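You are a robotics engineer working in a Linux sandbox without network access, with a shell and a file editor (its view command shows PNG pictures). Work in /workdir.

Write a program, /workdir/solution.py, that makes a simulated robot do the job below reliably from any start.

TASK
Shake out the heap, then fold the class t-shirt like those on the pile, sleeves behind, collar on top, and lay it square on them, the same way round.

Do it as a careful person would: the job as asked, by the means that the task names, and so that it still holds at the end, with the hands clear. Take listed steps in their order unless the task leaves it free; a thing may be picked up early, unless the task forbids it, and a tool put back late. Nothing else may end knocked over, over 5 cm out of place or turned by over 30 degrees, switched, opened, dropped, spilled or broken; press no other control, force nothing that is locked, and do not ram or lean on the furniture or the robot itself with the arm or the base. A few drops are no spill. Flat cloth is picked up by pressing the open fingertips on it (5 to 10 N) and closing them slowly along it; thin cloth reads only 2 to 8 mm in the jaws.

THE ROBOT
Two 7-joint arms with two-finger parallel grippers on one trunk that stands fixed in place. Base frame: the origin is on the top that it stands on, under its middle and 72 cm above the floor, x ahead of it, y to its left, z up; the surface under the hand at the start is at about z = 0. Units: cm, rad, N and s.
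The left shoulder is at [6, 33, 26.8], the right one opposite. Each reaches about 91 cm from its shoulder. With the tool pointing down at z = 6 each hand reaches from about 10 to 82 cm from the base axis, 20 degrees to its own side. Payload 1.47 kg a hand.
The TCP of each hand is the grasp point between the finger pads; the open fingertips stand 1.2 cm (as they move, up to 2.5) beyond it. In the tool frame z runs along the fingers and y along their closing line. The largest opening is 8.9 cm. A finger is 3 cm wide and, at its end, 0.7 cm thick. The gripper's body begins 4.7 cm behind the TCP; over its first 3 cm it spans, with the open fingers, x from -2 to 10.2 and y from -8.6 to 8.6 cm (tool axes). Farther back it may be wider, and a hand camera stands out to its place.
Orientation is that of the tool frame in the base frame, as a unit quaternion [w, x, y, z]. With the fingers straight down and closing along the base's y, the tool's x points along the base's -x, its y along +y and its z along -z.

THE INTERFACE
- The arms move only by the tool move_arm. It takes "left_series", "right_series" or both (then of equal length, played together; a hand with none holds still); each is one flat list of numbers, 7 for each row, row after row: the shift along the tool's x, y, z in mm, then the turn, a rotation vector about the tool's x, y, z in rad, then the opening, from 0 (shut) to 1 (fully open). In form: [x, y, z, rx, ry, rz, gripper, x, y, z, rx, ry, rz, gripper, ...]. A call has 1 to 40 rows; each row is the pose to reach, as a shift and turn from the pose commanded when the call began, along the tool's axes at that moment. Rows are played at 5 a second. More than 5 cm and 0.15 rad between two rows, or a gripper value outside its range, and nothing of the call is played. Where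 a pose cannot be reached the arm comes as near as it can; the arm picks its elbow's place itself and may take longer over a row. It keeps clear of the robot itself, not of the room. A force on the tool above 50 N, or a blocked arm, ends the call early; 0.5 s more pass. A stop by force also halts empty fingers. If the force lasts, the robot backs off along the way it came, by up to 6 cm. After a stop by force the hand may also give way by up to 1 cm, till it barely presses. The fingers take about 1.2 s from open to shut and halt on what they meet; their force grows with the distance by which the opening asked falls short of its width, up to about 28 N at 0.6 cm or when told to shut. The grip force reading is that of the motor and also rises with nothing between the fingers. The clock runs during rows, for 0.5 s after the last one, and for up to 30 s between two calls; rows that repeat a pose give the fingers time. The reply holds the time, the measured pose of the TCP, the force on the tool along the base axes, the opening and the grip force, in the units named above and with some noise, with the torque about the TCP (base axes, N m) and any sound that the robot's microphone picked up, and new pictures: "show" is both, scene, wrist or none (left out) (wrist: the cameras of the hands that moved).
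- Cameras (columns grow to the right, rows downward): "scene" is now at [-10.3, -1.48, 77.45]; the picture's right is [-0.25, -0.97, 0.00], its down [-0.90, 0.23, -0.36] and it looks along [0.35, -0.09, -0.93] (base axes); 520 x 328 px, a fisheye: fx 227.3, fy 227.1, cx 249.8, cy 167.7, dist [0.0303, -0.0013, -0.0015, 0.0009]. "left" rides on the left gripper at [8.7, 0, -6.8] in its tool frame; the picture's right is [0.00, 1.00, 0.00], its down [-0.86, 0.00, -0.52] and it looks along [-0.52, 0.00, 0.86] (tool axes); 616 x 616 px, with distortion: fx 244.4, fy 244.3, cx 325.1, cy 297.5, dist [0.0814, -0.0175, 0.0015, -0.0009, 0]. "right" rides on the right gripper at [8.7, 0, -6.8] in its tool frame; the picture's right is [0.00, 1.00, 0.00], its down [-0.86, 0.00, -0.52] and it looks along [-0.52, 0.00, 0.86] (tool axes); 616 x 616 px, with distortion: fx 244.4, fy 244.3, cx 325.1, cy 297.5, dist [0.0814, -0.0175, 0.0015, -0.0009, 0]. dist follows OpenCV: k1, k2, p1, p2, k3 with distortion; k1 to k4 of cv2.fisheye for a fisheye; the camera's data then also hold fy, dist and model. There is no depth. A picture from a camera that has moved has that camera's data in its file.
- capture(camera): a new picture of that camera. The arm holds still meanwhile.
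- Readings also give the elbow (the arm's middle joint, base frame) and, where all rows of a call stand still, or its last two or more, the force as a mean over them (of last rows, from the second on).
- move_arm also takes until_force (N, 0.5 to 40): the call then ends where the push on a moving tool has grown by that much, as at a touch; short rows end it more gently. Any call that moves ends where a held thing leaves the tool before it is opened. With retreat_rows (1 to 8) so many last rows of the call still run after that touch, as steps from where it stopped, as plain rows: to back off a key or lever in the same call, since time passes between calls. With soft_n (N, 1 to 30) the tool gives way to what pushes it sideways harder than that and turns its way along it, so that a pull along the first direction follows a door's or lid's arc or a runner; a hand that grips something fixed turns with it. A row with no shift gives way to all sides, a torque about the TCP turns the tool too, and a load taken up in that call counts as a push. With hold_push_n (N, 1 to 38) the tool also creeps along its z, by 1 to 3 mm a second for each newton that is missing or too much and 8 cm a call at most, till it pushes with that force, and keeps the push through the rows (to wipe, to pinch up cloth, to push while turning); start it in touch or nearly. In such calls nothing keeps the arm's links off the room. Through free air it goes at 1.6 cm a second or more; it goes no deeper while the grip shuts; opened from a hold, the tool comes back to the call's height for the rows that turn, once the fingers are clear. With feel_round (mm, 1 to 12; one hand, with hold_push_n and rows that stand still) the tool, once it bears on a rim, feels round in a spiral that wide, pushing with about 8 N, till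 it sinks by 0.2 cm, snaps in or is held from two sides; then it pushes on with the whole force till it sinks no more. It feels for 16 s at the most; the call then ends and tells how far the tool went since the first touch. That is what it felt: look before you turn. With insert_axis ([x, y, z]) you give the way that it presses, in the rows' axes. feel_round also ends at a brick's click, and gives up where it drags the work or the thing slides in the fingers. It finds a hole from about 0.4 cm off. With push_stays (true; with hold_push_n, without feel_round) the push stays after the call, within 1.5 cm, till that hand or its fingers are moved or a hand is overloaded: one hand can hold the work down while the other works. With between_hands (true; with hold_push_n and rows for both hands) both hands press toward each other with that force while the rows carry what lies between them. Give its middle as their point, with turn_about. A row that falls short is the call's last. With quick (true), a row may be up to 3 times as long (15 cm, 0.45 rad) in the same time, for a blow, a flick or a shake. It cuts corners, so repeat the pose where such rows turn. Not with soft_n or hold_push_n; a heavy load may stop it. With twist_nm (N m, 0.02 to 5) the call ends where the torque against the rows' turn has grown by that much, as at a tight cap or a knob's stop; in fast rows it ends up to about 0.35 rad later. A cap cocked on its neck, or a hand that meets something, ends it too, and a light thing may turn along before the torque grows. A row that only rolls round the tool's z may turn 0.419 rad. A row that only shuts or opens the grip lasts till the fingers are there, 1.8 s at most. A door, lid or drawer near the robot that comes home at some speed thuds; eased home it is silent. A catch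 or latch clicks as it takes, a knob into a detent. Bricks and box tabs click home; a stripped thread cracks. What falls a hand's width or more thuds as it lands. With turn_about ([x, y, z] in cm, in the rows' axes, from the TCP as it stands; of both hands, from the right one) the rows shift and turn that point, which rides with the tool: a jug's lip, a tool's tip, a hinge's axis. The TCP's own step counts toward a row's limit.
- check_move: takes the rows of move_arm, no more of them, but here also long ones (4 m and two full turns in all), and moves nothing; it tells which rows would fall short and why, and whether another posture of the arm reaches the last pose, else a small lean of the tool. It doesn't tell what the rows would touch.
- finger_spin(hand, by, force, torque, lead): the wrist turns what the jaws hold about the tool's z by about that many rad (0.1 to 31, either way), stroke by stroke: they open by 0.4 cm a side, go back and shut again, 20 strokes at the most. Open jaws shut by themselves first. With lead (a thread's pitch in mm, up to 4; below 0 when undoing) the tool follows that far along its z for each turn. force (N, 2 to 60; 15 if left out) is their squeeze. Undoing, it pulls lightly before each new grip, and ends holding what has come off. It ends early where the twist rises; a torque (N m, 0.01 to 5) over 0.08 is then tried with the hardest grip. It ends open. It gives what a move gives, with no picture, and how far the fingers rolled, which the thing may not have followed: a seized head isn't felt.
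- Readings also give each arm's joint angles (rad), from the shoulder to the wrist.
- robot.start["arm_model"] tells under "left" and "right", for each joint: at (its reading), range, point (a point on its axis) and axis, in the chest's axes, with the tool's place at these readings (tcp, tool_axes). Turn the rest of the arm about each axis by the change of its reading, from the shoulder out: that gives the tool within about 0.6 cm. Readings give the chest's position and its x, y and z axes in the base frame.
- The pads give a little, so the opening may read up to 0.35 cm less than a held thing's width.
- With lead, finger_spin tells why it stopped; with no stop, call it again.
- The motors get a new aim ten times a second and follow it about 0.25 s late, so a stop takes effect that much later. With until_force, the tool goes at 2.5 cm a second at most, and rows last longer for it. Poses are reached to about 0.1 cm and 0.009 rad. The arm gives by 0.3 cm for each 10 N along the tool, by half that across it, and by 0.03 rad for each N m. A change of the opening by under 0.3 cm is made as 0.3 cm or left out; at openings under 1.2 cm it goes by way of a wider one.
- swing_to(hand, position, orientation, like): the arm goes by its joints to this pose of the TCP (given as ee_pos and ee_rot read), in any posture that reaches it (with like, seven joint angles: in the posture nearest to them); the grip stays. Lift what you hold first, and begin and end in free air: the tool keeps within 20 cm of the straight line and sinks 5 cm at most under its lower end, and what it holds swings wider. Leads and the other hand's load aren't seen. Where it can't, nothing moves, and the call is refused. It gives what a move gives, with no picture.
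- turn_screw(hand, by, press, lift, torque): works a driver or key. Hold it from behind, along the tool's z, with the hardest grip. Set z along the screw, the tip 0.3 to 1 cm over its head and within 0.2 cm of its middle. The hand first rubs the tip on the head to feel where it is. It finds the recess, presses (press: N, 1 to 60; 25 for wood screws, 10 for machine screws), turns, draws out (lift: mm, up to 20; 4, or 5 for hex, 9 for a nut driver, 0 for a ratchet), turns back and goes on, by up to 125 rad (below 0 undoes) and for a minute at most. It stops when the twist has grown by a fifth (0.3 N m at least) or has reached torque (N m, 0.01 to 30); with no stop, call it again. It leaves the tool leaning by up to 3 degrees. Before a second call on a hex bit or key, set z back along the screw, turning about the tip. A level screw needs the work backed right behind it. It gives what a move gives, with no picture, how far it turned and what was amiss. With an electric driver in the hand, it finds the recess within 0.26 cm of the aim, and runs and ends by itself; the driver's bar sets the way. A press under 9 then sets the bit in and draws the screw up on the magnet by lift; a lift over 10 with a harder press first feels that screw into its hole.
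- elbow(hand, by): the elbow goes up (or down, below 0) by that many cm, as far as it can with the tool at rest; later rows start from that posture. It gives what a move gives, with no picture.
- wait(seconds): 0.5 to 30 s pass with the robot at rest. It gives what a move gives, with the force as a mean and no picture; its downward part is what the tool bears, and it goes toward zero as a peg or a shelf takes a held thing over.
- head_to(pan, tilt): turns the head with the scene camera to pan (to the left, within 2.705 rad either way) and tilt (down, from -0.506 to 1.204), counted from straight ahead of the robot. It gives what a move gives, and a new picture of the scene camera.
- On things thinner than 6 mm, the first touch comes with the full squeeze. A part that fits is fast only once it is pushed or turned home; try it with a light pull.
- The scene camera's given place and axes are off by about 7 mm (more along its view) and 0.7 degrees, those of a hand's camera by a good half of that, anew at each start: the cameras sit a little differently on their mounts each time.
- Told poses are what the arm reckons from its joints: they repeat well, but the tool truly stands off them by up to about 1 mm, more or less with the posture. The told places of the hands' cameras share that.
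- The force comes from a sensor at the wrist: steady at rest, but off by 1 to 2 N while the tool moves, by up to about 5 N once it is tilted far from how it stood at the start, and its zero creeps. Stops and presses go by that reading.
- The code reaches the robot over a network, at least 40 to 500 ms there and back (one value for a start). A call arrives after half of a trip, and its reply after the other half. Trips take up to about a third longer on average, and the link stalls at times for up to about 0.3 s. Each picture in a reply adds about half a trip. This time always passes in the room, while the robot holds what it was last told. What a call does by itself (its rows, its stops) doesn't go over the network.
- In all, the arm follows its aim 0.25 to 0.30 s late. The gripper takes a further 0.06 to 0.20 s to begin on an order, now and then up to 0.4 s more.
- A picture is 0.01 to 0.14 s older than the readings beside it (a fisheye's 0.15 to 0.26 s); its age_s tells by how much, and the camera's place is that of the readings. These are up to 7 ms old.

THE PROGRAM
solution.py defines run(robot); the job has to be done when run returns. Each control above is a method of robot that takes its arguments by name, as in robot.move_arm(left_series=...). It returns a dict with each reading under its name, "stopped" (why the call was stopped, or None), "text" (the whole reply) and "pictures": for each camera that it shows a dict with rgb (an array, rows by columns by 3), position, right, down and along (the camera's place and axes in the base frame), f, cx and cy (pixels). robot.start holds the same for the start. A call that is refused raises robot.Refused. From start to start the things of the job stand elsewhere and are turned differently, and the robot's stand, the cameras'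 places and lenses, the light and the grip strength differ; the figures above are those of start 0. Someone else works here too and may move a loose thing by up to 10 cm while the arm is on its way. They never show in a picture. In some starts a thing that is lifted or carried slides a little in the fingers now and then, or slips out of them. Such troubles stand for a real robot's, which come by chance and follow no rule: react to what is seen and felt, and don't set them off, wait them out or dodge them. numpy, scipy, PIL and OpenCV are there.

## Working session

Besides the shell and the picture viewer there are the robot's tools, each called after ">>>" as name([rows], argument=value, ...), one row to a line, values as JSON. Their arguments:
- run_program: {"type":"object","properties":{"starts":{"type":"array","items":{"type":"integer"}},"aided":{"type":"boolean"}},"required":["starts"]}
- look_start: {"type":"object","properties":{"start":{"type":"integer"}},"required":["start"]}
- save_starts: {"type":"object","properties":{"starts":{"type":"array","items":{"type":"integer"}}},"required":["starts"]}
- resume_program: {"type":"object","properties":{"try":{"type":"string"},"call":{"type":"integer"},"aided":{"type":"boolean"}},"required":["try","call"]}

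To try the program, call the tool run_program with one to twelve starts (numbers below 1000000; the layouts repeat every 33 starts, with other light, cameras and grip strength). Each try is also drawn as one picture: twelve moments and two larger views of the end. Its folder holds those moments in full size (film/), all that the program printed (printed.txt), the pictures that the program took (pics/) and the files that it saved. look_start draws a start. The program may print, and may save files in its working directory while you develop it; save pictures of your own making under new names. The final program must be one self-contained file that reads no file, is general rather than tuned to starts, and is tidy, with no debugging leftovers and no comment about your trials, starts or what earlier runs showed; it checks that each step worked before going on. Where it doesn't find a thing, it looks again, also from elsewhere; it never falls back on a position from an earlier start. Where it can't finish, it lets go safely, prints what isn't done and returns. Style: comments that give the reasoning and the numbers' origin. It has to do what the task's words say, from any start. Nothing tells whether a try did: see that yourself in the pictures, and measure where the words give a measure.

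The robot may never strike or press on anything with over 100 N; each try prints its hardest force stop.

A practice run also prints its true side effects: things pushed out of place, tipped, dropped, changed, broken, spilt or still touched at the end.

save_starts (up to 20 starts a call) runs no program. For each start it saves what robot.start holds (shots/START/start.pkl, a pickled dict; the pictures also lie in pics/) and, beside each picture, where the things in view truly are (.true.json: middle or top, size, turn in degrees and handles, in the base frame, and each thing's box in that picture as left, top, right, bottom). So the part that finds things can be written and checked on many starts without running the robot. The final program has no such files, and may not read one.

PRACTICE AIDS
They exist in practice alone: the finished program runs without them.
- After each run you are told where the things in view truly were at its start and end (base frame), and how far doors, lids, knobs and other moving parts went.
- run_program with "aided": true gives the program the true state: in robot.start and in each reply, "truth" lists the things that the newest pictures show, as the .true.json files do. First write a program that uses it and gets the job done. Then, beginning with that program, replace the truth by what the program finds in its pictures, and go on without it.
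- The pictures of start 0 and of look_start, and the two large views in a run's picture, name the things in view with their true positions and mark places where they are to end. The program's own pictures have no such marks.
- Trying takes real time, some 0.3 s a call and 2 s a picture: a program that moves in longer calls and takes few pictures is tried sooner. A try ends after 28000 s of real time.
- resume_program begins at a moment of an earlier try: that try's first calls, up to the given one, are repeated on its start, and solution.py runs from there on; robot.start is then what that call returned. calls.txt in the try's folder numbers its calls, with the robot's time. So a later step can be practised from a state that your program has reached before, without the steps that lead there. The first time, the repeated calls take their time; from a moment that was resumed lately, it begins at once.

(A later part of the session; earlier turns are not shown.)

```bash
cd /workdir; ls; wc src/*.py dev/*; cat src/a_base.py src/b_sight.py
```

```text
dev
pics
runs
shots
solution.py
src
start0
state
v
   169    881   6723 src/a_base.py
    95    504   4397 src/b_sight.py
   245   1754  13609 src/c_room.py
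   196   1235  10058 src/d_hands.py
   130    839   7308 src/e_eyes.py
   210   1507  12080 src/f_open.py
    52    323   2810 src/g_lay.py
    64    254   3678 dev/base0.py
    23     51   1091 dev/cam.py
    75    476   3817 dev/dbg.py
   100   1187   7878 dev/e10.py
    75    700   5111 dev/e7.py
    45    409   3024 dev/e8.py
    72    747   5195 dev/e9.py
    34     88   1616 dev/kin.py
    23     99   1570 dev/lay.py
     3     74    442 dev/lg.sh
    59    185   3958 dev/mock.py
     1     43    272 dev/mocks.sh
     9     41    592 dev/mont.py
    33    135   1960 dev/pl.py
    18    128   1598 dev/pl2.py
    18     45    852 dev/sheet.py
    14     32    680 dev/t1.py
    24     51   1159 dev/t2.py
    25     74   1448 dev/t3.py
    11     35    658 dev/t4.py
     6     34    561 dev/t5.py
    24     44   2243 dev/tabs.pkl
    15     60   1178 dev/top.py
    12     34    584 dev/tops.py
    10     53    663 dev/vs.py
  1890  12122 108813 total
import numpy as np
import cv2
from scipy import ndimage, optimize
from scipy.spatial.transform import Rotation

UP = np.array([0.0, 0.0, 1.0])
HANDS = ("left", "right")
OTHER = {"left": "right", "right": "left"}
SIDES = {"left": 1, "right": -1}
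SHOULDER = {"left": np.array([6.0, 33.0, 26.8]), "right": np.array([6.0, -33.0, 26.8])}
MAX_OPENING = 8.9


def unit(v):
    v = np.asarray(v, float)
    return v / (np.linalg.norm(v, axis=-1, keepdims=True) + 1e-12)


def wrap(angle):
    return (angle + np.pi) % (2 * np.pi) - np.pi


def heading(v):
    v = np.asarray(v, float)
    return np.arctan2(v[..., 1], v[..., 0])


def along(angle):
    return np.stack([np.cos(angle), np.sin(angle)], -1)


def left_of(v):
    v = np.asarray(v, float)
    return np.stack([-v[..., 1], v[..., 0]], -1)


def at_height(xy, z):
    xy = np.asarray(xy, float)[..., :2]
    return np.concatenate([xy, np.broadcast_to(np.asarray(z, float)[..., None], xy.shape[:-1] + (1,))], -1)


# ---------------------------------------------------------------- cameras

def project(pic, points):
    """Pixels of base-frame points, and whether the picture shows them."""
    d = np.asarray(points, float) - pic["position"]
    x, y, z = d @ pic["right"], d @ pic["down"], d @ pic["along"]
    k = pic["dist"]
    if pic["model"] == "fisheye":
        r = np.hypot(x, y) + 1e-9
        angle = np.arctan2(r, z)
        bent = angle * np.polyval([k[3], k[2], k[1], k[0], 1.0], angle ** 2)
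        u, v = x / r * bent, y / r * bent
        seen = angle < 1.05  # the lens goes black a little beyond this
    else:
        a, b = x / np.maximum(z, 1e-3), y / np.maximum(z, 1e-3)
        r2 = a * a + b * b
        gain = np.polyval([k[4], k[1], k[0], 1.0], r2)
        u = a * gain + 2 * k[2] * a * b + k[3] * (r2 + 2 * a * a)
        v = b * gain + k[2] * (r2 + 2 * b * b) + 2 * k[3] * a * b
        seen = (z > 0.1) & (r2 < 3.2)  # the picture's corners; beyond, the polynomial turns back
    px = np.stack([pic["f"] * u + pic["cx"], pic["fy"] * v + pic["cy"]], -1)
    rows, cols = pic["rgb"].shape[:2]
    seen &= (px[..., 0] > 1) & (px[..., 0] < cols - 2) & (px[..., 1] > 1) & (px[..., 1] < rows - 2)
    return px, seen


# ---------------------------------------------------------------- moving

def tool_axes(camera_heading, lean=(0.0, 0.0)):
    """Fingers down, the camera's side toward a heading; then the fingertips swung out by lean (rad)."""
    c, s = np.cos(camera_heading), np.sin(camera_heading)
    upright = np.array([[c, s, 0.0], [s, -c, 0.0], [0.0, 0.0, -1.0]])
    return Rotation.from_rotvec([lean[1], -lean[0], 0.0]).as_matrix() @ upright


def bearing(hand, p):
    return heading(np.asarray(p, float)[..., :2] - SHOULDER[hand][:2])


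class Pose:
    """A hand's place, the heading of its camera side, its lean and its opening in cm."""

    def __init__(self, p, turn, lean=(0.0, 0.0), opening=0.0):
        self.p, self.turn = np.array(p, float), float(turn)
        self.lean, self.opening = np.array(lean, float), float(opening)

    def but(self, **changes):
        return Pose(**{**vars(self), **changes})

    def shifted(self, by):
        return self.but(p=self.p + by)

    def toward(self, other, t):
        return Pose(**{k: v + (vars(other)[k] - v) * t for k, v in vars(self).items()})

    def axes(self):
        return tool_axes(self.turn, self.lean)


class Arms:
    """Moves the hands through poses given in the base frame."""

    def __init__(self, robot):
        self.robot, self.now = robot, robot.start
        self.asked = {h: self.now[h + "_grip_width"] for h in HANDS}

    def call(self, name, **arguments):
        self.now = getattr(self.robot, name)(**arguments)
        return self.now

    def width(self, hand):
        return self.now[hand + "_grip_width"]

    def measured(self, hand):
        w, x, y, z = self.now[hand + "_ee_rot"]
        return np.array(self.now[hand + "_ee_pos"], float), Rotation.from_quat([x, y, z, w]).as_matrix()

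    def pose(self, hand):
        p, axes = self.measured(hand)
        lean = unit(axes[:2, 2]) * np.arccos(np.clip(-axes[2, 2], -1, 1))
        upright = Rotation.from_rotvec([-lean[1], lean[0], 0.0]).as_matrix() @ axes
        # The last joint reads zero with the camera facing away from the shoulder; it tells which
        # of the headings a full turn apart the wrist is really at.
        roll = self.now[hand + "_joint angles"][6] * SIDES[hand]
        guess = bearing(hand, p) + roll
        return Pose(p, guess + wrap(heading(upright[:, 0]) - guess), lean, self.asked[hand])

    def go(self, step=4.8, rest=0, **arguments):
        """left, right: a Pose or a list of them, played together, at most step cm a row."""
        ways = {h: arguments.pop(h) for h in HANDS if h in arguments}
        ways = {h: [self.pose(h)] + (w if isinstance(w, list) else [w]) for h, w in ways.items()}
        legs = max(len(w) for w in ways.values())
        ways = {h: w + w[-1:] * (legs - len(w)) for h, w in ways.items()}
        most_turn = 0.42 if arguments.get("quick") else 0.14
        rows = {h: [] for h in ways}
        for i in range(1, legs):
            count = 1
            for w in ways.values():
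                a, b = w[i - 1], w[i]
                swing = np.hypot(b.turn - a.turn, np.linalg.norm(b.lean - a.lean))
                count = max(count, np.linalg.norm(b.p - a.p) / step, swing / most_turn)
            count = int(np.ceil(count - 0.01))
            for h, w in ways.items():
                rows[h] += [w[i - 1].toward(w[i], (k + 1) / count) for k in range(count)]
        return self.play({h: r + r[-1:] * rest for h, r in rows.items()}, **arguments)

    def play(self, rows, show=None, **options):
        """Sends rows as they are; False where the robot stopped."""
        total = len(next(iter(rows.values())))
        for first in range(0, total, 40):
            series = {}
            for hand, poses in rows.items():
                p, axes = self.measured(hand)
                numbers = []
                for pose in poses[first:first + 40]:
                    numbers += [*(10 * axes.T @ (pose.p - p)),
                                *Rotation.from_matrix(axes.T @ pose.axes()).as_rotvec(),
                                np.clip(pose.opening / MAX_OPENING, 0, 1)]
                    self.asked[hand] = pose.opening
                series[hand + "_series"] = [round(float(n), 4) for n in numbers]
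            if show and first + 40 >= total:
                series["show"] = show
            if self.call("move_arm", **series, **options)["stopped"]:
                return False
        return True

    def picture(self, camera):
        return self.robot.capture(camera=camera)["pictures"][camera]


# ---------------------------------------------------------------- seeing from above

class Grid:
    """Square cells on the table's plane; arrays over it are indexed [x, y]."""

    def __init__(self, middle, half, cell):
        self.cell, self.corner = cell, np.asarray(middle, float)[:2] - half
        steps = np.arange(0, 2 * half, cell)
        self.xy = self.corner + np.stack(np.meshgrid(steps, steps, indexing="ij"), -1)

    def read(self, array, xy, outside=0.0):
        """The array's values at places, interpolated."""
        index = np.moveaxis((np.asarray(xy, float)[..., :2] - self.corner) / self.cell, -1, 0)
        flat = ndimage.map_coordinates(array.astype(np.float32), index.reshape(2, -1), order=1, cval=outside)
        return flat.reshape(index.shape[1:])


def log_colours(pic, points):
    """log(R/G), log(B/G) and log(G) where the points show; the ratios hardly change with the light."""
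    px, seen = project(pic, points)
    px = np.where(seen[..., None], px, 0).astype(np.float32)
    smooth = cv2.GaussianBlur(pic["rgb"].astype(np.float32), (0, 0), 0.7)
    r, g, b = np.moveaxis(np.log(cv2.remap(smooth, px[..., 0], px[..., 1], cv2.INTER_LINEAR) + 3), -1, 0)
    return np.stack([r - g, b - g, g], -1), seen


def behind(eye, points, balls):
    """Which points the balls (x, y, z, radius) hide from the eye."""
    rays = unit(points - eye).astype(np.float32)
    hidden = np.zeros(rays.shape[:-1], bool)
    for ball in balls:
        distance = np.linalg.norm(ball[:3] - eye)
        if distance > ball[3]:
            hidden |= rays @ ((ball[:3] - eye) / distance) > np.sqrt(1 - (ball[3] / distance) ** 2)
    return hidden


class View:
    """The cloth around a place as seen from above, put together from pictures."""

    def __init__(self, sights, middle, height=0.5, half=34.0, cell=0.25):
        """sights: (picture, balls that stand in its way), the best first."""
        self.grid = Grid(middle, half, cell)
        points = at_height(self.grid.xy, height)
        self.colours, self.seen = np.zeros(points.shape, np.float32), np.zeros(points.shape[:2], bool)
        for pic, balls in sights:
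            colours, seen = log_colours(pic, points)
            seen &= ~behind(pic["position"], points, balls) & ~self.seen
            if pic["model"] != "fisheye":
                # The fingertips reach up to 25 rows below the middle of a hand camera's picture.
                seen &= project(pic, points)[0][..., 1] < pic["cy"] + 20
            self.colours[seen] = colours[seen]
            self.seen |= seen
        self.teal = self.seen & is_cloth(self.colours)

    def pieces(self, allowed=True):
        """The pieces of cloth larger than a palm, their prints included."""
        labels, _ = ndimage.label(ndimage.binary_opening(self.teal & allowed))
        large = [k for k, cells in enumerate(np.bincount(labels.ravel())) if k and cells * self.grid.cell ** 2 > 60]
        return [ndimage.binary_fill_holes((labels == k) | (self.orange() & hull(labels == k))) for k in large]

    def orange(self):
        """The print is redder and much less blue than the table's wood."""
        wood = np.median(self.colours[self.seen & ~self.teal & ndimage.binary_dilation(self.teal, iterations=24)], 0)
        off = self.colours - wood
        return ndimage.binary_opening(self.seen & (off[..., 0] > 0.1) & (off[..., 1] < -0.2) & (off[..., 2] > -0.65))

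    def area(self, mask):
        return np.count_nonzero(mask) * self.grid.cell ** 2


def hull(mask):
    filled = np.zeros(mask.shape, np.uint8)
    if mask.any():
        cv2.fillConvexPoly(filled, cv2.convexHull(cv2.findNonZero(mask.astype(np.uint8))), 1)
    return filled > 0


def corner(points, outward):
    """The cloth's last point in a direction, and the way out through it."""
    depth = points @ unit(outward)
    tip = points[depth > depth.max() - 0.4].mean(0)
    return tip, unit(tip - points[np.linalg.norm(points - tip, axis=1) < 4].mean(0))


def farthest(points, place):
    return corner(points, points[np.argmax(np.linalg.norm(points - place[:2], axis=1))] - place[:2])


def box(points):
    """Middle, heading of the long side, length and width of the least rectangle round points."""
    middle, sides, degrees = cv2.minAreaRect(points.astype(np.float32))
    return np.array(middle), np.radians(degrees + 90 * (sides[1] > sides[0])), max(sides), min(sides)
```

```bash
cd /workdir; cat src/c_room.py src/d_hands.py
```

```text
# ---------------------------------------------------------------- the robot's bulk

# From the arm model: shoulder to elbow, elbow to wrist, and the wrist's place from the TCP.
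UPPER_ARM, FOREARM, WRIST_ABOVE, WRIST_INWARD = 29.8, 35.1, 24.7, 7.6
# Balls (ahead on the camera's side, sideways, up, radius) that cover fingers, body, camera and flange.
HAND_BALLS = np.array([[0, 0, 1, 2.6], [0, 4.6, 7.5, 3.4], [0, -4.6, 7.5, 3.4], [7.5, 0, 7.5, 3.6],
                       [0, 3, 13, 4.2], [0, -3, 13, 4.2], [5, 0, 12, 3.4], [0, 0, 19, 5.0], [0, 0, WRIST_ABOVE, 5.2]])
# The head stands on a post, a bar along x some 10 cm up, and a thin mast that leans back.
MAST_BALLS = np.array([[0, 0, 3, 4.8]] + [[x, 0, 9.5, 3.3] for x in (-8.5, -4, 0, 4.6)]
                      + [[-1 - 0.22 * (z - 11.5), 0, z, 2.4] for z in range(14, 72, 4)] + [[-16, 0, 79, 9]])


def elbow_up(hand, p):
    """The upper arm's slope and the elbow's inner angle, with the elbow up and the fingers down at p."""
    run = np.linalg.norm(p[..., :2] - SHOULDER[hand][:2], axis=-1) - WRIST_INWARD
    rise = p[..., 2] + WRIST_ABOVE - SHOULDER[hand][2]
    span = np.hypot(run, rise) + 1e-9
    bend = np.arccos(np.clip((UPPER_ARM ** 2 + span ** 2 - FOREARM ** 2) / (2 * UPPER_ARM * span), -1, 1))
    inner = np.arccos(np.clip((UPPER_ARM ** 2 + FOREARM ** 2 - span ** 2) / (2 * UPPER_ARM * FOREARM), -1, 1))
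    return np.arctan2(rise, run) + bend, inner


def upright_joints(hand, pose):
    """The joint angles with the whole arm in one upright plane; the constants are the links' cranks."""
    slope, inner = elbow_up(hand, pose.p)
    shoulder, elbow, angle = np.pi / 2 - slope - 0.177, np.pi - inner + 0.4, bearing(hand, pose.p)
    joints = [-SIDES[hand] * angle, shoulder, 0, elbow, 0, np.pi - elbow - shoulder, SIDES[hand] * (pose.turn - angle)]
    return [float(joint) for joint in joints]


def arm_balls(hand, p, turn, lean=(0.0, 0.0)):
    """Balls over an arm with its elbow up and its TCP at p; p, turn and lean may be arrays."""
    p, shoulder = np.asarray(p, float), SHOULDER[hand]
    turn = np.broadcast_to(turn, p.shape[:-1])
    ahead = at_height(along(turn), 0)[..., None, :]
    aside = at_height(left_of(along(turn)), 0)[..., None, :]
    offsets = ahead * HAND_BALLS[:, :1] + aside * HAND_BALLS[:, 1:2] + UP * HAND_BALLS[:, 2:3]
    if np.any(lean):
        way, tilt = at_height(unit(lean), 0)[..., None, :], np.linalg.norm(lean, axis=-1)[..., None, None]
        out, up = np.sum(offsets * way, -1, keepdims=True), offsets[..., 2:]
        offsets = offsets + (np.cos(tilt) - 1) * (way * out + UP * up) + np.sin(tilt) * (UP * out - way * up)
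    on_hand = p[..., None, :] + offsets
    flange = on_hand[..., -1, :]
    outward = at_height(along(bearing(hand, flange)), 0)
    wrist = flange - outward * WRIST_INWARD
    slope = elbow_up(hand, flange - WRIST_ABOVE * UP)[0][..., None]
    elbow = shoulder + UPPER_ARM * (outward * np.cos(slope) + UP * np.sin(slope))
    links = [wrist + (elbow - wrist) * t for t in (0, 0.25, 0.5, 0.75, 1)]
    links += [elbow + (shoulder - elbow) * t for t in (0.33, 0.67, 1)]
    links += [np.broadcast_to(at_height(shoulder, z), p.shape) for z in (17, 9, 2)]
    radii = np.concatenate([HAND_BALLS[:, 3], [5.5, 5.5, 6, 6, 7, 7, 8, 8, 6.5, 6.5, 6.5]])
    middles = np.concatenate([on_hand, np.stack(links, -2)], -2)
    return np.concatenate([middles, np.broadcast_to(radii[:, None], middles.shape[:-1] + (1,))], -1)


def gap(balls, others):
    """The least distance between two sets of balls."""
    a, b = balls[..., :, None, :].astype(np.float32), others[..., None, :, :].astype(np.float32)
    return (np.linalg.norm(a[..., :3] - b[..., :3], axis=-1) - a[..., 3] - b[..., 3]).min((-1, -2))


def reach_left(hand, p):
    """How far p lies inside the space that the hand reaches with its fingers down."""
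    p = np.asarray(p, float)
    radius = np.linalg.norm(p[..., :2] - SHOULDER[hand][:2], axis=-1)
    span = np.hypot(radius - WRIST_INWARD, p[..., 2] + WRIST_ABOVE - SHOULDER[hand][2])
    inward = -SIDES[hand] * bearing(hand, p)
    # The wrist keeps 2.5 cm short of a stretched arm; near its own base the elbow folds no further;
    # the first joint ends at 3.05 rad, and the arm gets behind the robot on the mast's side only.
    return np.minimum.reduce([UPPER_ARM + FOREARM - 2.5 - span, radius - np.interp(p[..., 2], [2, 15], [18, 15]),
                              (2.95 - inward) * radius, (1.6 + inward) * radius])


# ---------------------------------------------------------------- the table

def is_cloth(colours):
    """The shirts are teal, with far less red than green; wood, robot and print have more."""
    return colours[..., 0] < -0.25


class Table:
    """The table's top as a rectangle, and which of its sides have something higher beside them."""

    OVERHANG = 3.0  # a counter's slab may stand out over the table by about 2 cm

    def __init__(self, views):
        """views: (picture of the head camera, balls of the robot as it stood)."""
        grid = Grid((0, 0), 110, 1.0)
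        points = at_height(grid.xy, 0)
        # The robot stands on the table, so the strips beside its mast show the table's colour.
        sample = (np.abs(grid.xy[..., 0]) < 12) & (np.abs(np.abs(grid.xy[..., 1]) - 15) < 6)
        wood, shown, bright = (np.zeros(sample.shape) for _ in range(3))
        for pic, balls in views:
            colours, seen = log_colours(pic, points)
            seen &= ~behind(pic["position"], points, balls) & ~ndimage.binary_dilation(is_cloth(colours), iterations=3)
            if np.count_nonzero(sample & seen) < 30:
                continue
            off = colours - np.median(colours[sample & seen], 0)
            wood += seen & np.all(np.abs(off) < [0.07, 0.1, 0.45], -1)
            bright += seen & (off[..., 2] > -0.2)
            shown += seen
        known = shown > 0
        labels, _ = ndimage.label(ndimage.binary_opening(wood > 0.4 * shown, np.ones((3, 3))))
        places, is_top = grid.xy[known], (np.isin(labels, labels[sample]) & (labels > 0))[known]
        angle = max(np.arange(0, np.pi / 2, 0.05), key=lambda a: self.fit(places[::5], is_top[::5], a)[0])
        angle = max(angle + np.arange(-0.04, 0.045, 0.008), key=lambda a: self.fit(places, is_top, a)[0])
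        self.normals = along(angle + np.arange(4) * np.pi / 2)
        self.limits = self.fit(places, is_top, angle)[1]
        self.walls = []
        beyond = places @ self.normals.T - self.limits
        for side in range(4):
            abreast, out = np.delete(beyond, side, 1).max(1) < -3, beyond[:, side]
            # Floor and cupboard fronts are dark. A higher top is bright, and from the head it
            # appears some 15 cm farther out than it stands.
            band = abreast & (out > 12) & (out < 30)
            if band.any() and np.mean(bright[known][band] > 0) > 0.7:
                self.walls.append(side)
                # Only a narrow dark gap parts it from the table, and its colour may be much the same.
                for back in np.arange(-10, 0, 0.5):
                    strip = abreast & (np.abs(out - back) < 0.5)
                    if np.count_nonzero(strip) > 15 and is_top[strip].mean() < 0.55:
                        self.limits[side] += back
                        break

    @staticmethod
    def fit(places, is_top, angle):
        """The sides, one after the other, go where they take in most table and least else."""
        out = places @ along(angle + np.arange(4) * np.pi / 2).T
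        votes, limits = np.where(is_top, 1.0, -1.0), np.full(4, 28.0)
        for side in list(range(4)) * 2:
            inside = np.all(np.delete(out - limits, side, 1) < 0, 1)
            sums = np.cumsum(np.histogram(out[inside, side], np.arange(0, 150, 0.5), weights=votes[inside])[0])
            limits[side] = 0.5 * (np.argmax(sums) + 1)
        return votes[np.all(out < limits, 1)].sum(), limits

    def inside(self, xy):
        """Distance to the nearest edge, below zero off the table."""
        return (self.limits - np.asarray(xy)[..., :2] @ self.normals.T).min(-1)

    def from_walls(self, xy):
        distances = self.limits - self.OVERHANG - np.asarray(xy)[..., :2] @ self.normals.T
        return distances[..., self.walls].min(-1, initial=99.0)


# ---------------------------------------------------------------- finding room

class Frame:
    """A place and heading on the table, or arrays of them; local points are (ahead, to the left, up)."""

    def __init__(self, origin, angle):
        self.origin, self.angle = np.asarray(origin, float)[..., :2], np.asarray(angle, float)

    def __getitem__(self, which):
        return Frame(self.origin[which], self.angle[which])

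    def place(self, local):
        local = np.asarray(local, float)
        spread = (...,) + (None,) * (local.ndim - 1) + (slice(None),)
        ahead = along(self.angle)[spread]
        xy = self.origin[spread] + ahead * local[..., :1] + left_of(ahead) * local[..., 1:2]
        return xy if local.shape[-1] == 2 else at_height(xy, local[..., 2])

    def local(self, xy):
        off, ahead = np.asarray(xy, float)[..., :2] - self.origin, along(self.angle)
        return np.stack([off @ ahead, off @ left_of(ahead)], -1)


class Room:
    """Margins in cm: above zero, a hand or a piece of cloth has room where it is to go."""

    def __init__(self, table):
        self.table, self.pile = table, None

    def for_arm(self, hand, turn, balls):
        radius, bottom = balls[..., 3], balls[..., 2] - balls[..., 3]
        # Over a wall the edge is free from 22 cm up; farther in, things may stand up to 42 cm.
        wall = self.table.from_walls(balls) - radius + np.interp(bottom, [20, 24, 34, 40, 44], [0, 10, 15, 16, 60])
        on_hand = balls[..., :len(HAND_BALLS), :]
        p = on_hand[..., -1, :3] - WRIST_ABOVE * UP
        return np.minimum.reduce([wall[..., :-4].min(-1), gap(balls[..., :-4, :], MAST_BALLS),
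                                  gap(on_hand, balls[..., -4:, :]) + 1, reach_left(hand, p),
                                  (2.85 - np.abs(turn - bearing(hand, p))) * 20])  # the last joint's range

    def for_arms(self, ways, turns, leans=None):
        """ways, turns, leans: {hand: array}, of equal length."""
        balls = {h: arm_balls(h, ways[h], turns[h], leans[h] if leans else 0) for h in ways}
        margins = [self.for_arm(h, turns[h], balls[h]) for h in ways]
        if len(ways) == 2:
            margins.append(gap(balls["left"], balls["right"]))
        else:
            (hand,) = ways
            margins.append(gap(balls[hand], np.array([[*SHOULDER[OTHER[hand]][:2], z, 9] for z in (5, 17, 29)])))
        return np.minimum.reduce(margins)

    def for_hanging(self, xy):
        """Cloth keeps off the walls, the robot's feet and the pile."""
        from_foot = np.hypot(xy[..., 0] - np.clip(xy[..., 0], -7.5, 3.5), xy[..., 1]) - 4.5
        margins = [self.table.from_walls(xy) + Table.OVERHANG - 1,
                   np.minimum(from_foot, 4 * from_foot)]  # the foot is narrow, but cloth cannot pass through it
        margins += [np.linalg.norm(xy - SHOULDER[h][:2], axis=-1) - 7 for h in HANDS]
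        if self.pile is not None:
            margins.append(np.linalg.norm(xy - self.pile, axis=-1) - 16)
        return np.minimum.reduce(margins)

    def for_cloth(self, xy):
        """Lying cloth must also be on the table."""
        return np.minimum(self.for_hanging(xy), self.table.inside(xy) + 1)

    def for_stage(self, frames, options):
        """The best margin among options, each {hand: (local way, heading of the camera in the frame)}."""
        margins = []
        for option in options:
            ways = {h: frames.place(way) for h, (way, _) in option.items()}
            turns = {}
            for h, (_, turn) in option.items():
                facing = bearing(h, ways[h]).mean(-1, keepdims=True)
                turns[h] = facing + wrap(frames.angle[..., None] + turn - facing)
            margins.append(self.for_arms(ways, turns).min(-1))
        return np.array(margins)

    def best_frame(self, cloth, stages, middle, within, enough=3.0, cost=None):
        """Where a piece of work has most room: cloth's local outline and the stages of the hands."""
        def rate(frames):
            penalty = cost(frames) if cost else np.zeros(len(frames.angle))
            margin = np.minimum(self.for_cloth(frames.place(cloth)).min(-1) + 1, enough)
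            for options in stages:
                keep = np.argsort(penalty - margin, kind="stable")[:1500]
                keep = keep[margin[keep] > margin.max() - 8]
                frames, penalty = frames[keep], penalty[keep]
                margin = np.minimum(margin[keep], self.for_stage(frames, options).max(0))
            order = np.argsort(penalty - margin, kind="stable")
            return frames[order], margin[order]

        def spread(middles, angles, shifts, turns):
            off = np.stack(np.meshgrid(shifts, shifts, turns, indexing="ij"), -1).reshape(-1, 3)
            angles = (angles[:, None] + off[:, 2]).ravel()
            return Frame((middles[:, None] + off[:, :2]).reshape(-1, 2) - Frame((0, 0), angles).place(heart), angles)

        heart = np.mean(cloth, 0)
        frames, _ = rate(spread(np.array([middle[:2]], float), np.zeros(1),
                                np.arange(-within, within + 1, 4.0), np.arange(0, 2 * np.pi, np.pi / 12)))
        frames, margin = rate(spread(frames[:8].place(heart), frames.angle[:8], [-1.4, 0, 1.4], [-0.1, -0.05, 0, 0.05, 0.1]))
        return frames[0], float(margin[0])


# ---------------------------------------------------------------- the hands at work

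TOUCH = 2.8  # height of the TCP over what the nearly shut fingertips rest on
PINCH_SPAN = 3.0
QUARTERS = np.arange(4) * np.pi / 2


class Setback(Exception):
    """A step has not worked; the job goes on from what is then seen."""


class Hands(Arms):
    def __init__(self, robot):
        super().__init__(robot)
        self.room, self.holding = None, set()

    def balls(self, hand):
        pose = self.pose(hand)
        return arm_balls(hand, pose.p, pose.turn, pose.lean)

    def move(self, **arguments):
        """Like go, and makes sure that the hands arrived and still hold what they held."""
        went = self.go(**arguments)
        self.check_grips()
        if not went and "until_force" not in arguments:
            raise Setback(self.now["stopped"])
        for hand in HANDS if went else ():
            goal = arguments.get(hand)
            goal = goal[-1] if isinstance(goal, list) else goal
            if goal and "until_force" not in arguments and np.linalg.norm(self.measured(hand)[0] - goal.p) > 2:
                raise Setback(f"the {hand} hand fell short of where it was sent")

    def check_grips(self):
        lost = {h for h in self.holding if self.width(h) < 0.08}  # one layer reads 0.2 cm
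        self.holding -= lost
        if lost:
            raise Setback(f"the cloth is not in the {' and '.join(sorted(lost))} hand")

    def margin(self, poses, finer=1):
        """poses: {hand: list of Pose}, played together; each step between them is tried at finer places."""
        def fill(values):
            values = np.array(values)
            steps = np.linspace(values[:-1], values[1:], finer, endpoint=False, axis=1)
            return np.concatenate([steps.reshape(-1, *values.shape[1:]), values[-1:]])

        return self.room.for_arms(*({h: fill([getattr(q, part) for q in way]) for h, way in poses.items()}
                                    for part in ("p", "turn", "lean")))

    def facing(self, hand, p, turn):
        """The heading as the wrist would take it at p."""
        return bearing(hand, p) + wrap(turn - bearing(hand, p))

    def choose(self, options, costs=None, enough=2.5):
        """Of options, each {hand: list of Pose}, the one with room that rolls the wrists least, and its room."""
        now = {h: self.pose(h) for h in HANDS}
        rooms, scores = [], []
        for option in options:
            count = len(next(iter(option.values())))
            margins = np.minimum(self.margin({**{h: [now[h]] * count for h in self.holding}, **option}, 3), enough)
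            rooms.append(margins.min())
            scores.append(margins.min() + margins.mean() - 0.2 * sum(abs(w[0].turn - now[h].turn) for h, w in option.items()))
        best = np.argmax(np.subtract(scores, costs or 0))
        return options[best], rooms[best]

    def parked(self, hand):
        """Folded up beside its own shoulder, on the side where the hand is now."""
        angle = SIDES[hand] * (0.2 if abs(bearing(hand, self.pose(hand).p)) < np.pi / 2 else -2.8)
        return Pose(at_height(SHOULDER[hand][:2] + 24 * along(angle), 46), angle, opening=PINCH_SPAN)

    @staticmethod
    def route(hand, start, goal, height, level=0.0, tucked=None):
        """Corners of a way up to height, across at level and down, as (bearing, radius, z, roll, opening)."""
        def polar(pose):
            angle = bearing(hand, pose.p)
            return np.array([angle, np.linalg.norm(pose.p[:2] - SHOULDER[hand][:2]), pose.p[2],
                             pose.turn - angle, pose.opening])

        keys = np.array([polar(start)] * 4 + [polar(goal)] * 4)
        keys[1:7, 2] = np.maximum(keys[1:7, 2], height)
        keys[3:5, 2] = np.maximum(keys[3:5, 2], level)
        if tucked:  # so the hand passes between its own pedestal and the mast
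            keys[2:6, 1], keys[2:6, 2] = tucked, np.maximum(keys[2:6, 2], 32)
        # The farther out, the lower the hand must be held.
        highest = 2 + np.sqrt(np.maximum(60 ** 2 - (keys[1:7, 1] - WRIST_INWARD) ** 2, 150))
        keys[1:7, 2] = np.minimum(keys[1:7, 2], highest)
        return keys

    @staticmethod
    def rows_through(routes):
        rows = {h: [] for h in routes}
        for leg in range(7):
            steps = [k[leg + 1] - k[leg] for k in routes.values()]
            radius = max(k[leg:leg + 2, 1].max() for k in routes.values())
            count = max(max(np.linalg.norm([s[0] * radius, s[1], s[2]]) / 5, abs(s[0] + s[3]) / 0.3,
                            abs(s[0]) / 0.25, abs(s[3]) / 0.35) for s in steps)
            count = int(np.ceil(count - 0.02))
            for (h, keys), step in zip(routes.items(), steps):
                for k in range(count):
                    angle, r, z, roll, opening = keys[leg] + step * (k + 1) / count
                    rows[h].append(Pose(at_height(SHOULDER[h][:2] + r * along(angle), z), angle + roll, opening=opening))
        return rows

    def ways_to(self, goals, height):
        """Rows of both hands, the most direct first: low or high, wide or tucked in, together or in turn."""
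        now = {h: self.pose(h) for h in HANDS}
        tucks = [dict.fromkeys(hands, radius) for radius in (21.0, 17.5) for hands in (HANDS[:1], HANDS[1:], HANDS)]
        for level, tucked in [(0, {}), (24, {})] + [(z, tuck) for z in (32, 44) for tuck in [{}] + tucks]:
            routes = {h: self.route(h, now[h], goals[h], height, level, tucked.get(h)) for h in goals}
            for order in [[tuple(goals)]] + ([[(h,), (OTHER[h],)] for h in HANDS] if len(goals) == 2 else []):
                rows = {h: [now[h]] for h in HANDS}
                for group in order:
                    part = self.rows_through({h: routes[h] for h in group})
                    for h in HANDS:
                        rows[h] += part.get(h, rows[h][-1:] * len(part[group[0]]))
                yield rows

    def travel(self, height=10.0, **goals):
        """Takes hands to poses by a way that has room; an empty hand with nothing to do is parked."""
        for idle in set(HANDS) - set(goals) - self.holding:
            if np.linalg.norm(self.parked(idle).p - self.pose(idle).p) > 1:
                goals[idle] = self.parked(idle)
        if not goals:
            return
        best, room = None, -np.inf
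        for rows in self.ways_to(goals, height):
            margins = self.margin(rows)
            if margins.min() > room + 0.3:
                best, room = rows, margins.min()
            if room > min(margins[0], margins[-1], 2.0) - 0.5:  # no way has more room than its ends
                break
        else:
            if room < -1.5:
                raise Setback("there is no room for the hands to pass")
        self.follow({h: best[h] + [goals[h]] for h in goals})

    def follow(self, rows):
        """Plays rows from the second on, and sets the arms upright after each 0.9 rad round their bases."""
        rounds = np.max([np.cumsum(np.abs(np.diff([bearing(h, q.p) for q in way]))) for h, way in rows.items()], 0)
        high = np.flatnonzero(np.min([[q.p[2] for q in way] for way in rows.values()], 0) > 9.5)
        stops = {*(np.flatnonzero(np.diff(rounds // 0.9)) + 1), len(rounds)}
        if len(high) and high[-1] > 0 and rounds[-1] % 0.9 > 0.4:
            stops.add(high[-1])
        first = 0
        for stop in sorted(stops):
            went = self.play({h: way[first + 1:stop + 1] for h, way in rows.items()}, quick=True)
            self.check_grips()
            if not went or any(np.linalg.norm(self.measured(h)[0] - way[stop].p) > 2 for h, way in rows.items()):
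                raise Setback(self.now["stopped"] or "a hand fell short of where it was sent")
            self.straighten(*rows)
            first = stop

    def straighten(self, *hands):
        """Rows turn the third joint along with the first, till the elbow lies on its side; a swing undoes that."""
        for hand in hands:
            pose = self.pose(hand)
            if abs(self.now[hand + "_joint angles"][2]) > 0.25 and pose.p[2] > 9:
                try:
                    self.call("swing_to", hand=hand, position=self.now[hand + "_ee_pos"],
                              orientation=self.now[hand + "_ee_rot"], like=upright_joints(hand, pose))
                except self.robot.Refused:
                    pass

    def pinch(self, poses, span=PINCH_SPAN, inward=None):
        """Presses the open fingertips on the cloth with 7 N and closes them slowly along it.

        A hand that comes up empty tries once more, wider and a little toward the place inward.
        """
        for last in (False, True):
            self.travel(**{h: q.but(p=q.p + 0.3 * UP, opening=span) for h, q in poses.items()})
            openings = [span, span] + list(np.arange(span - 0.7, 0.8, -0.7)) + [0.0]
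            self.play({h: [self.pose(h).but(opening=o) for o in openings] for h in poses}, hold_push_n=7)
            self.holding |= set(poses)
            empty = [h for h in poses if self.width(h) < 0.08]
            if last or not empty or inward is None:
                break
            self.let_go(*empty, rise=6.0)
            poses, span = {h: poses[h].shifted(1.5 * at_height(unit(inward - poses[h].p[:2]), 0)) for h in empty}, span + 1
        self.check_grips()

    def let_go(self, *hands, rise=9.0, span=PINCH_SPAN):
        ways = {}
        for hand in hands:
            pose = self.pose(hand).but(opening=span)
            ways[hand] = [pose, pose.but(p=pose.p + rise * UP, lean=(0.0, 0.0))]
        self.holding -= set(hands)
        if ways:
            self.move(**ways)

    def shake(self, direction):
        """Three jerks of 7 cm to each side, each with a drop of 4 cm."""
        off = [s * 7 * at_height(direction, 0) - dip * UP for s, dip in ((1, 0), (-1, 4), (1, 0), (-1, 4), (1, 0))]
        rows = {h: [self.pose(h).shifted(o) for o in off] + [self.pose(h)] * 2 for h in self.holding}
        self.play(rows, quick=True)
        self.check_grips()
```

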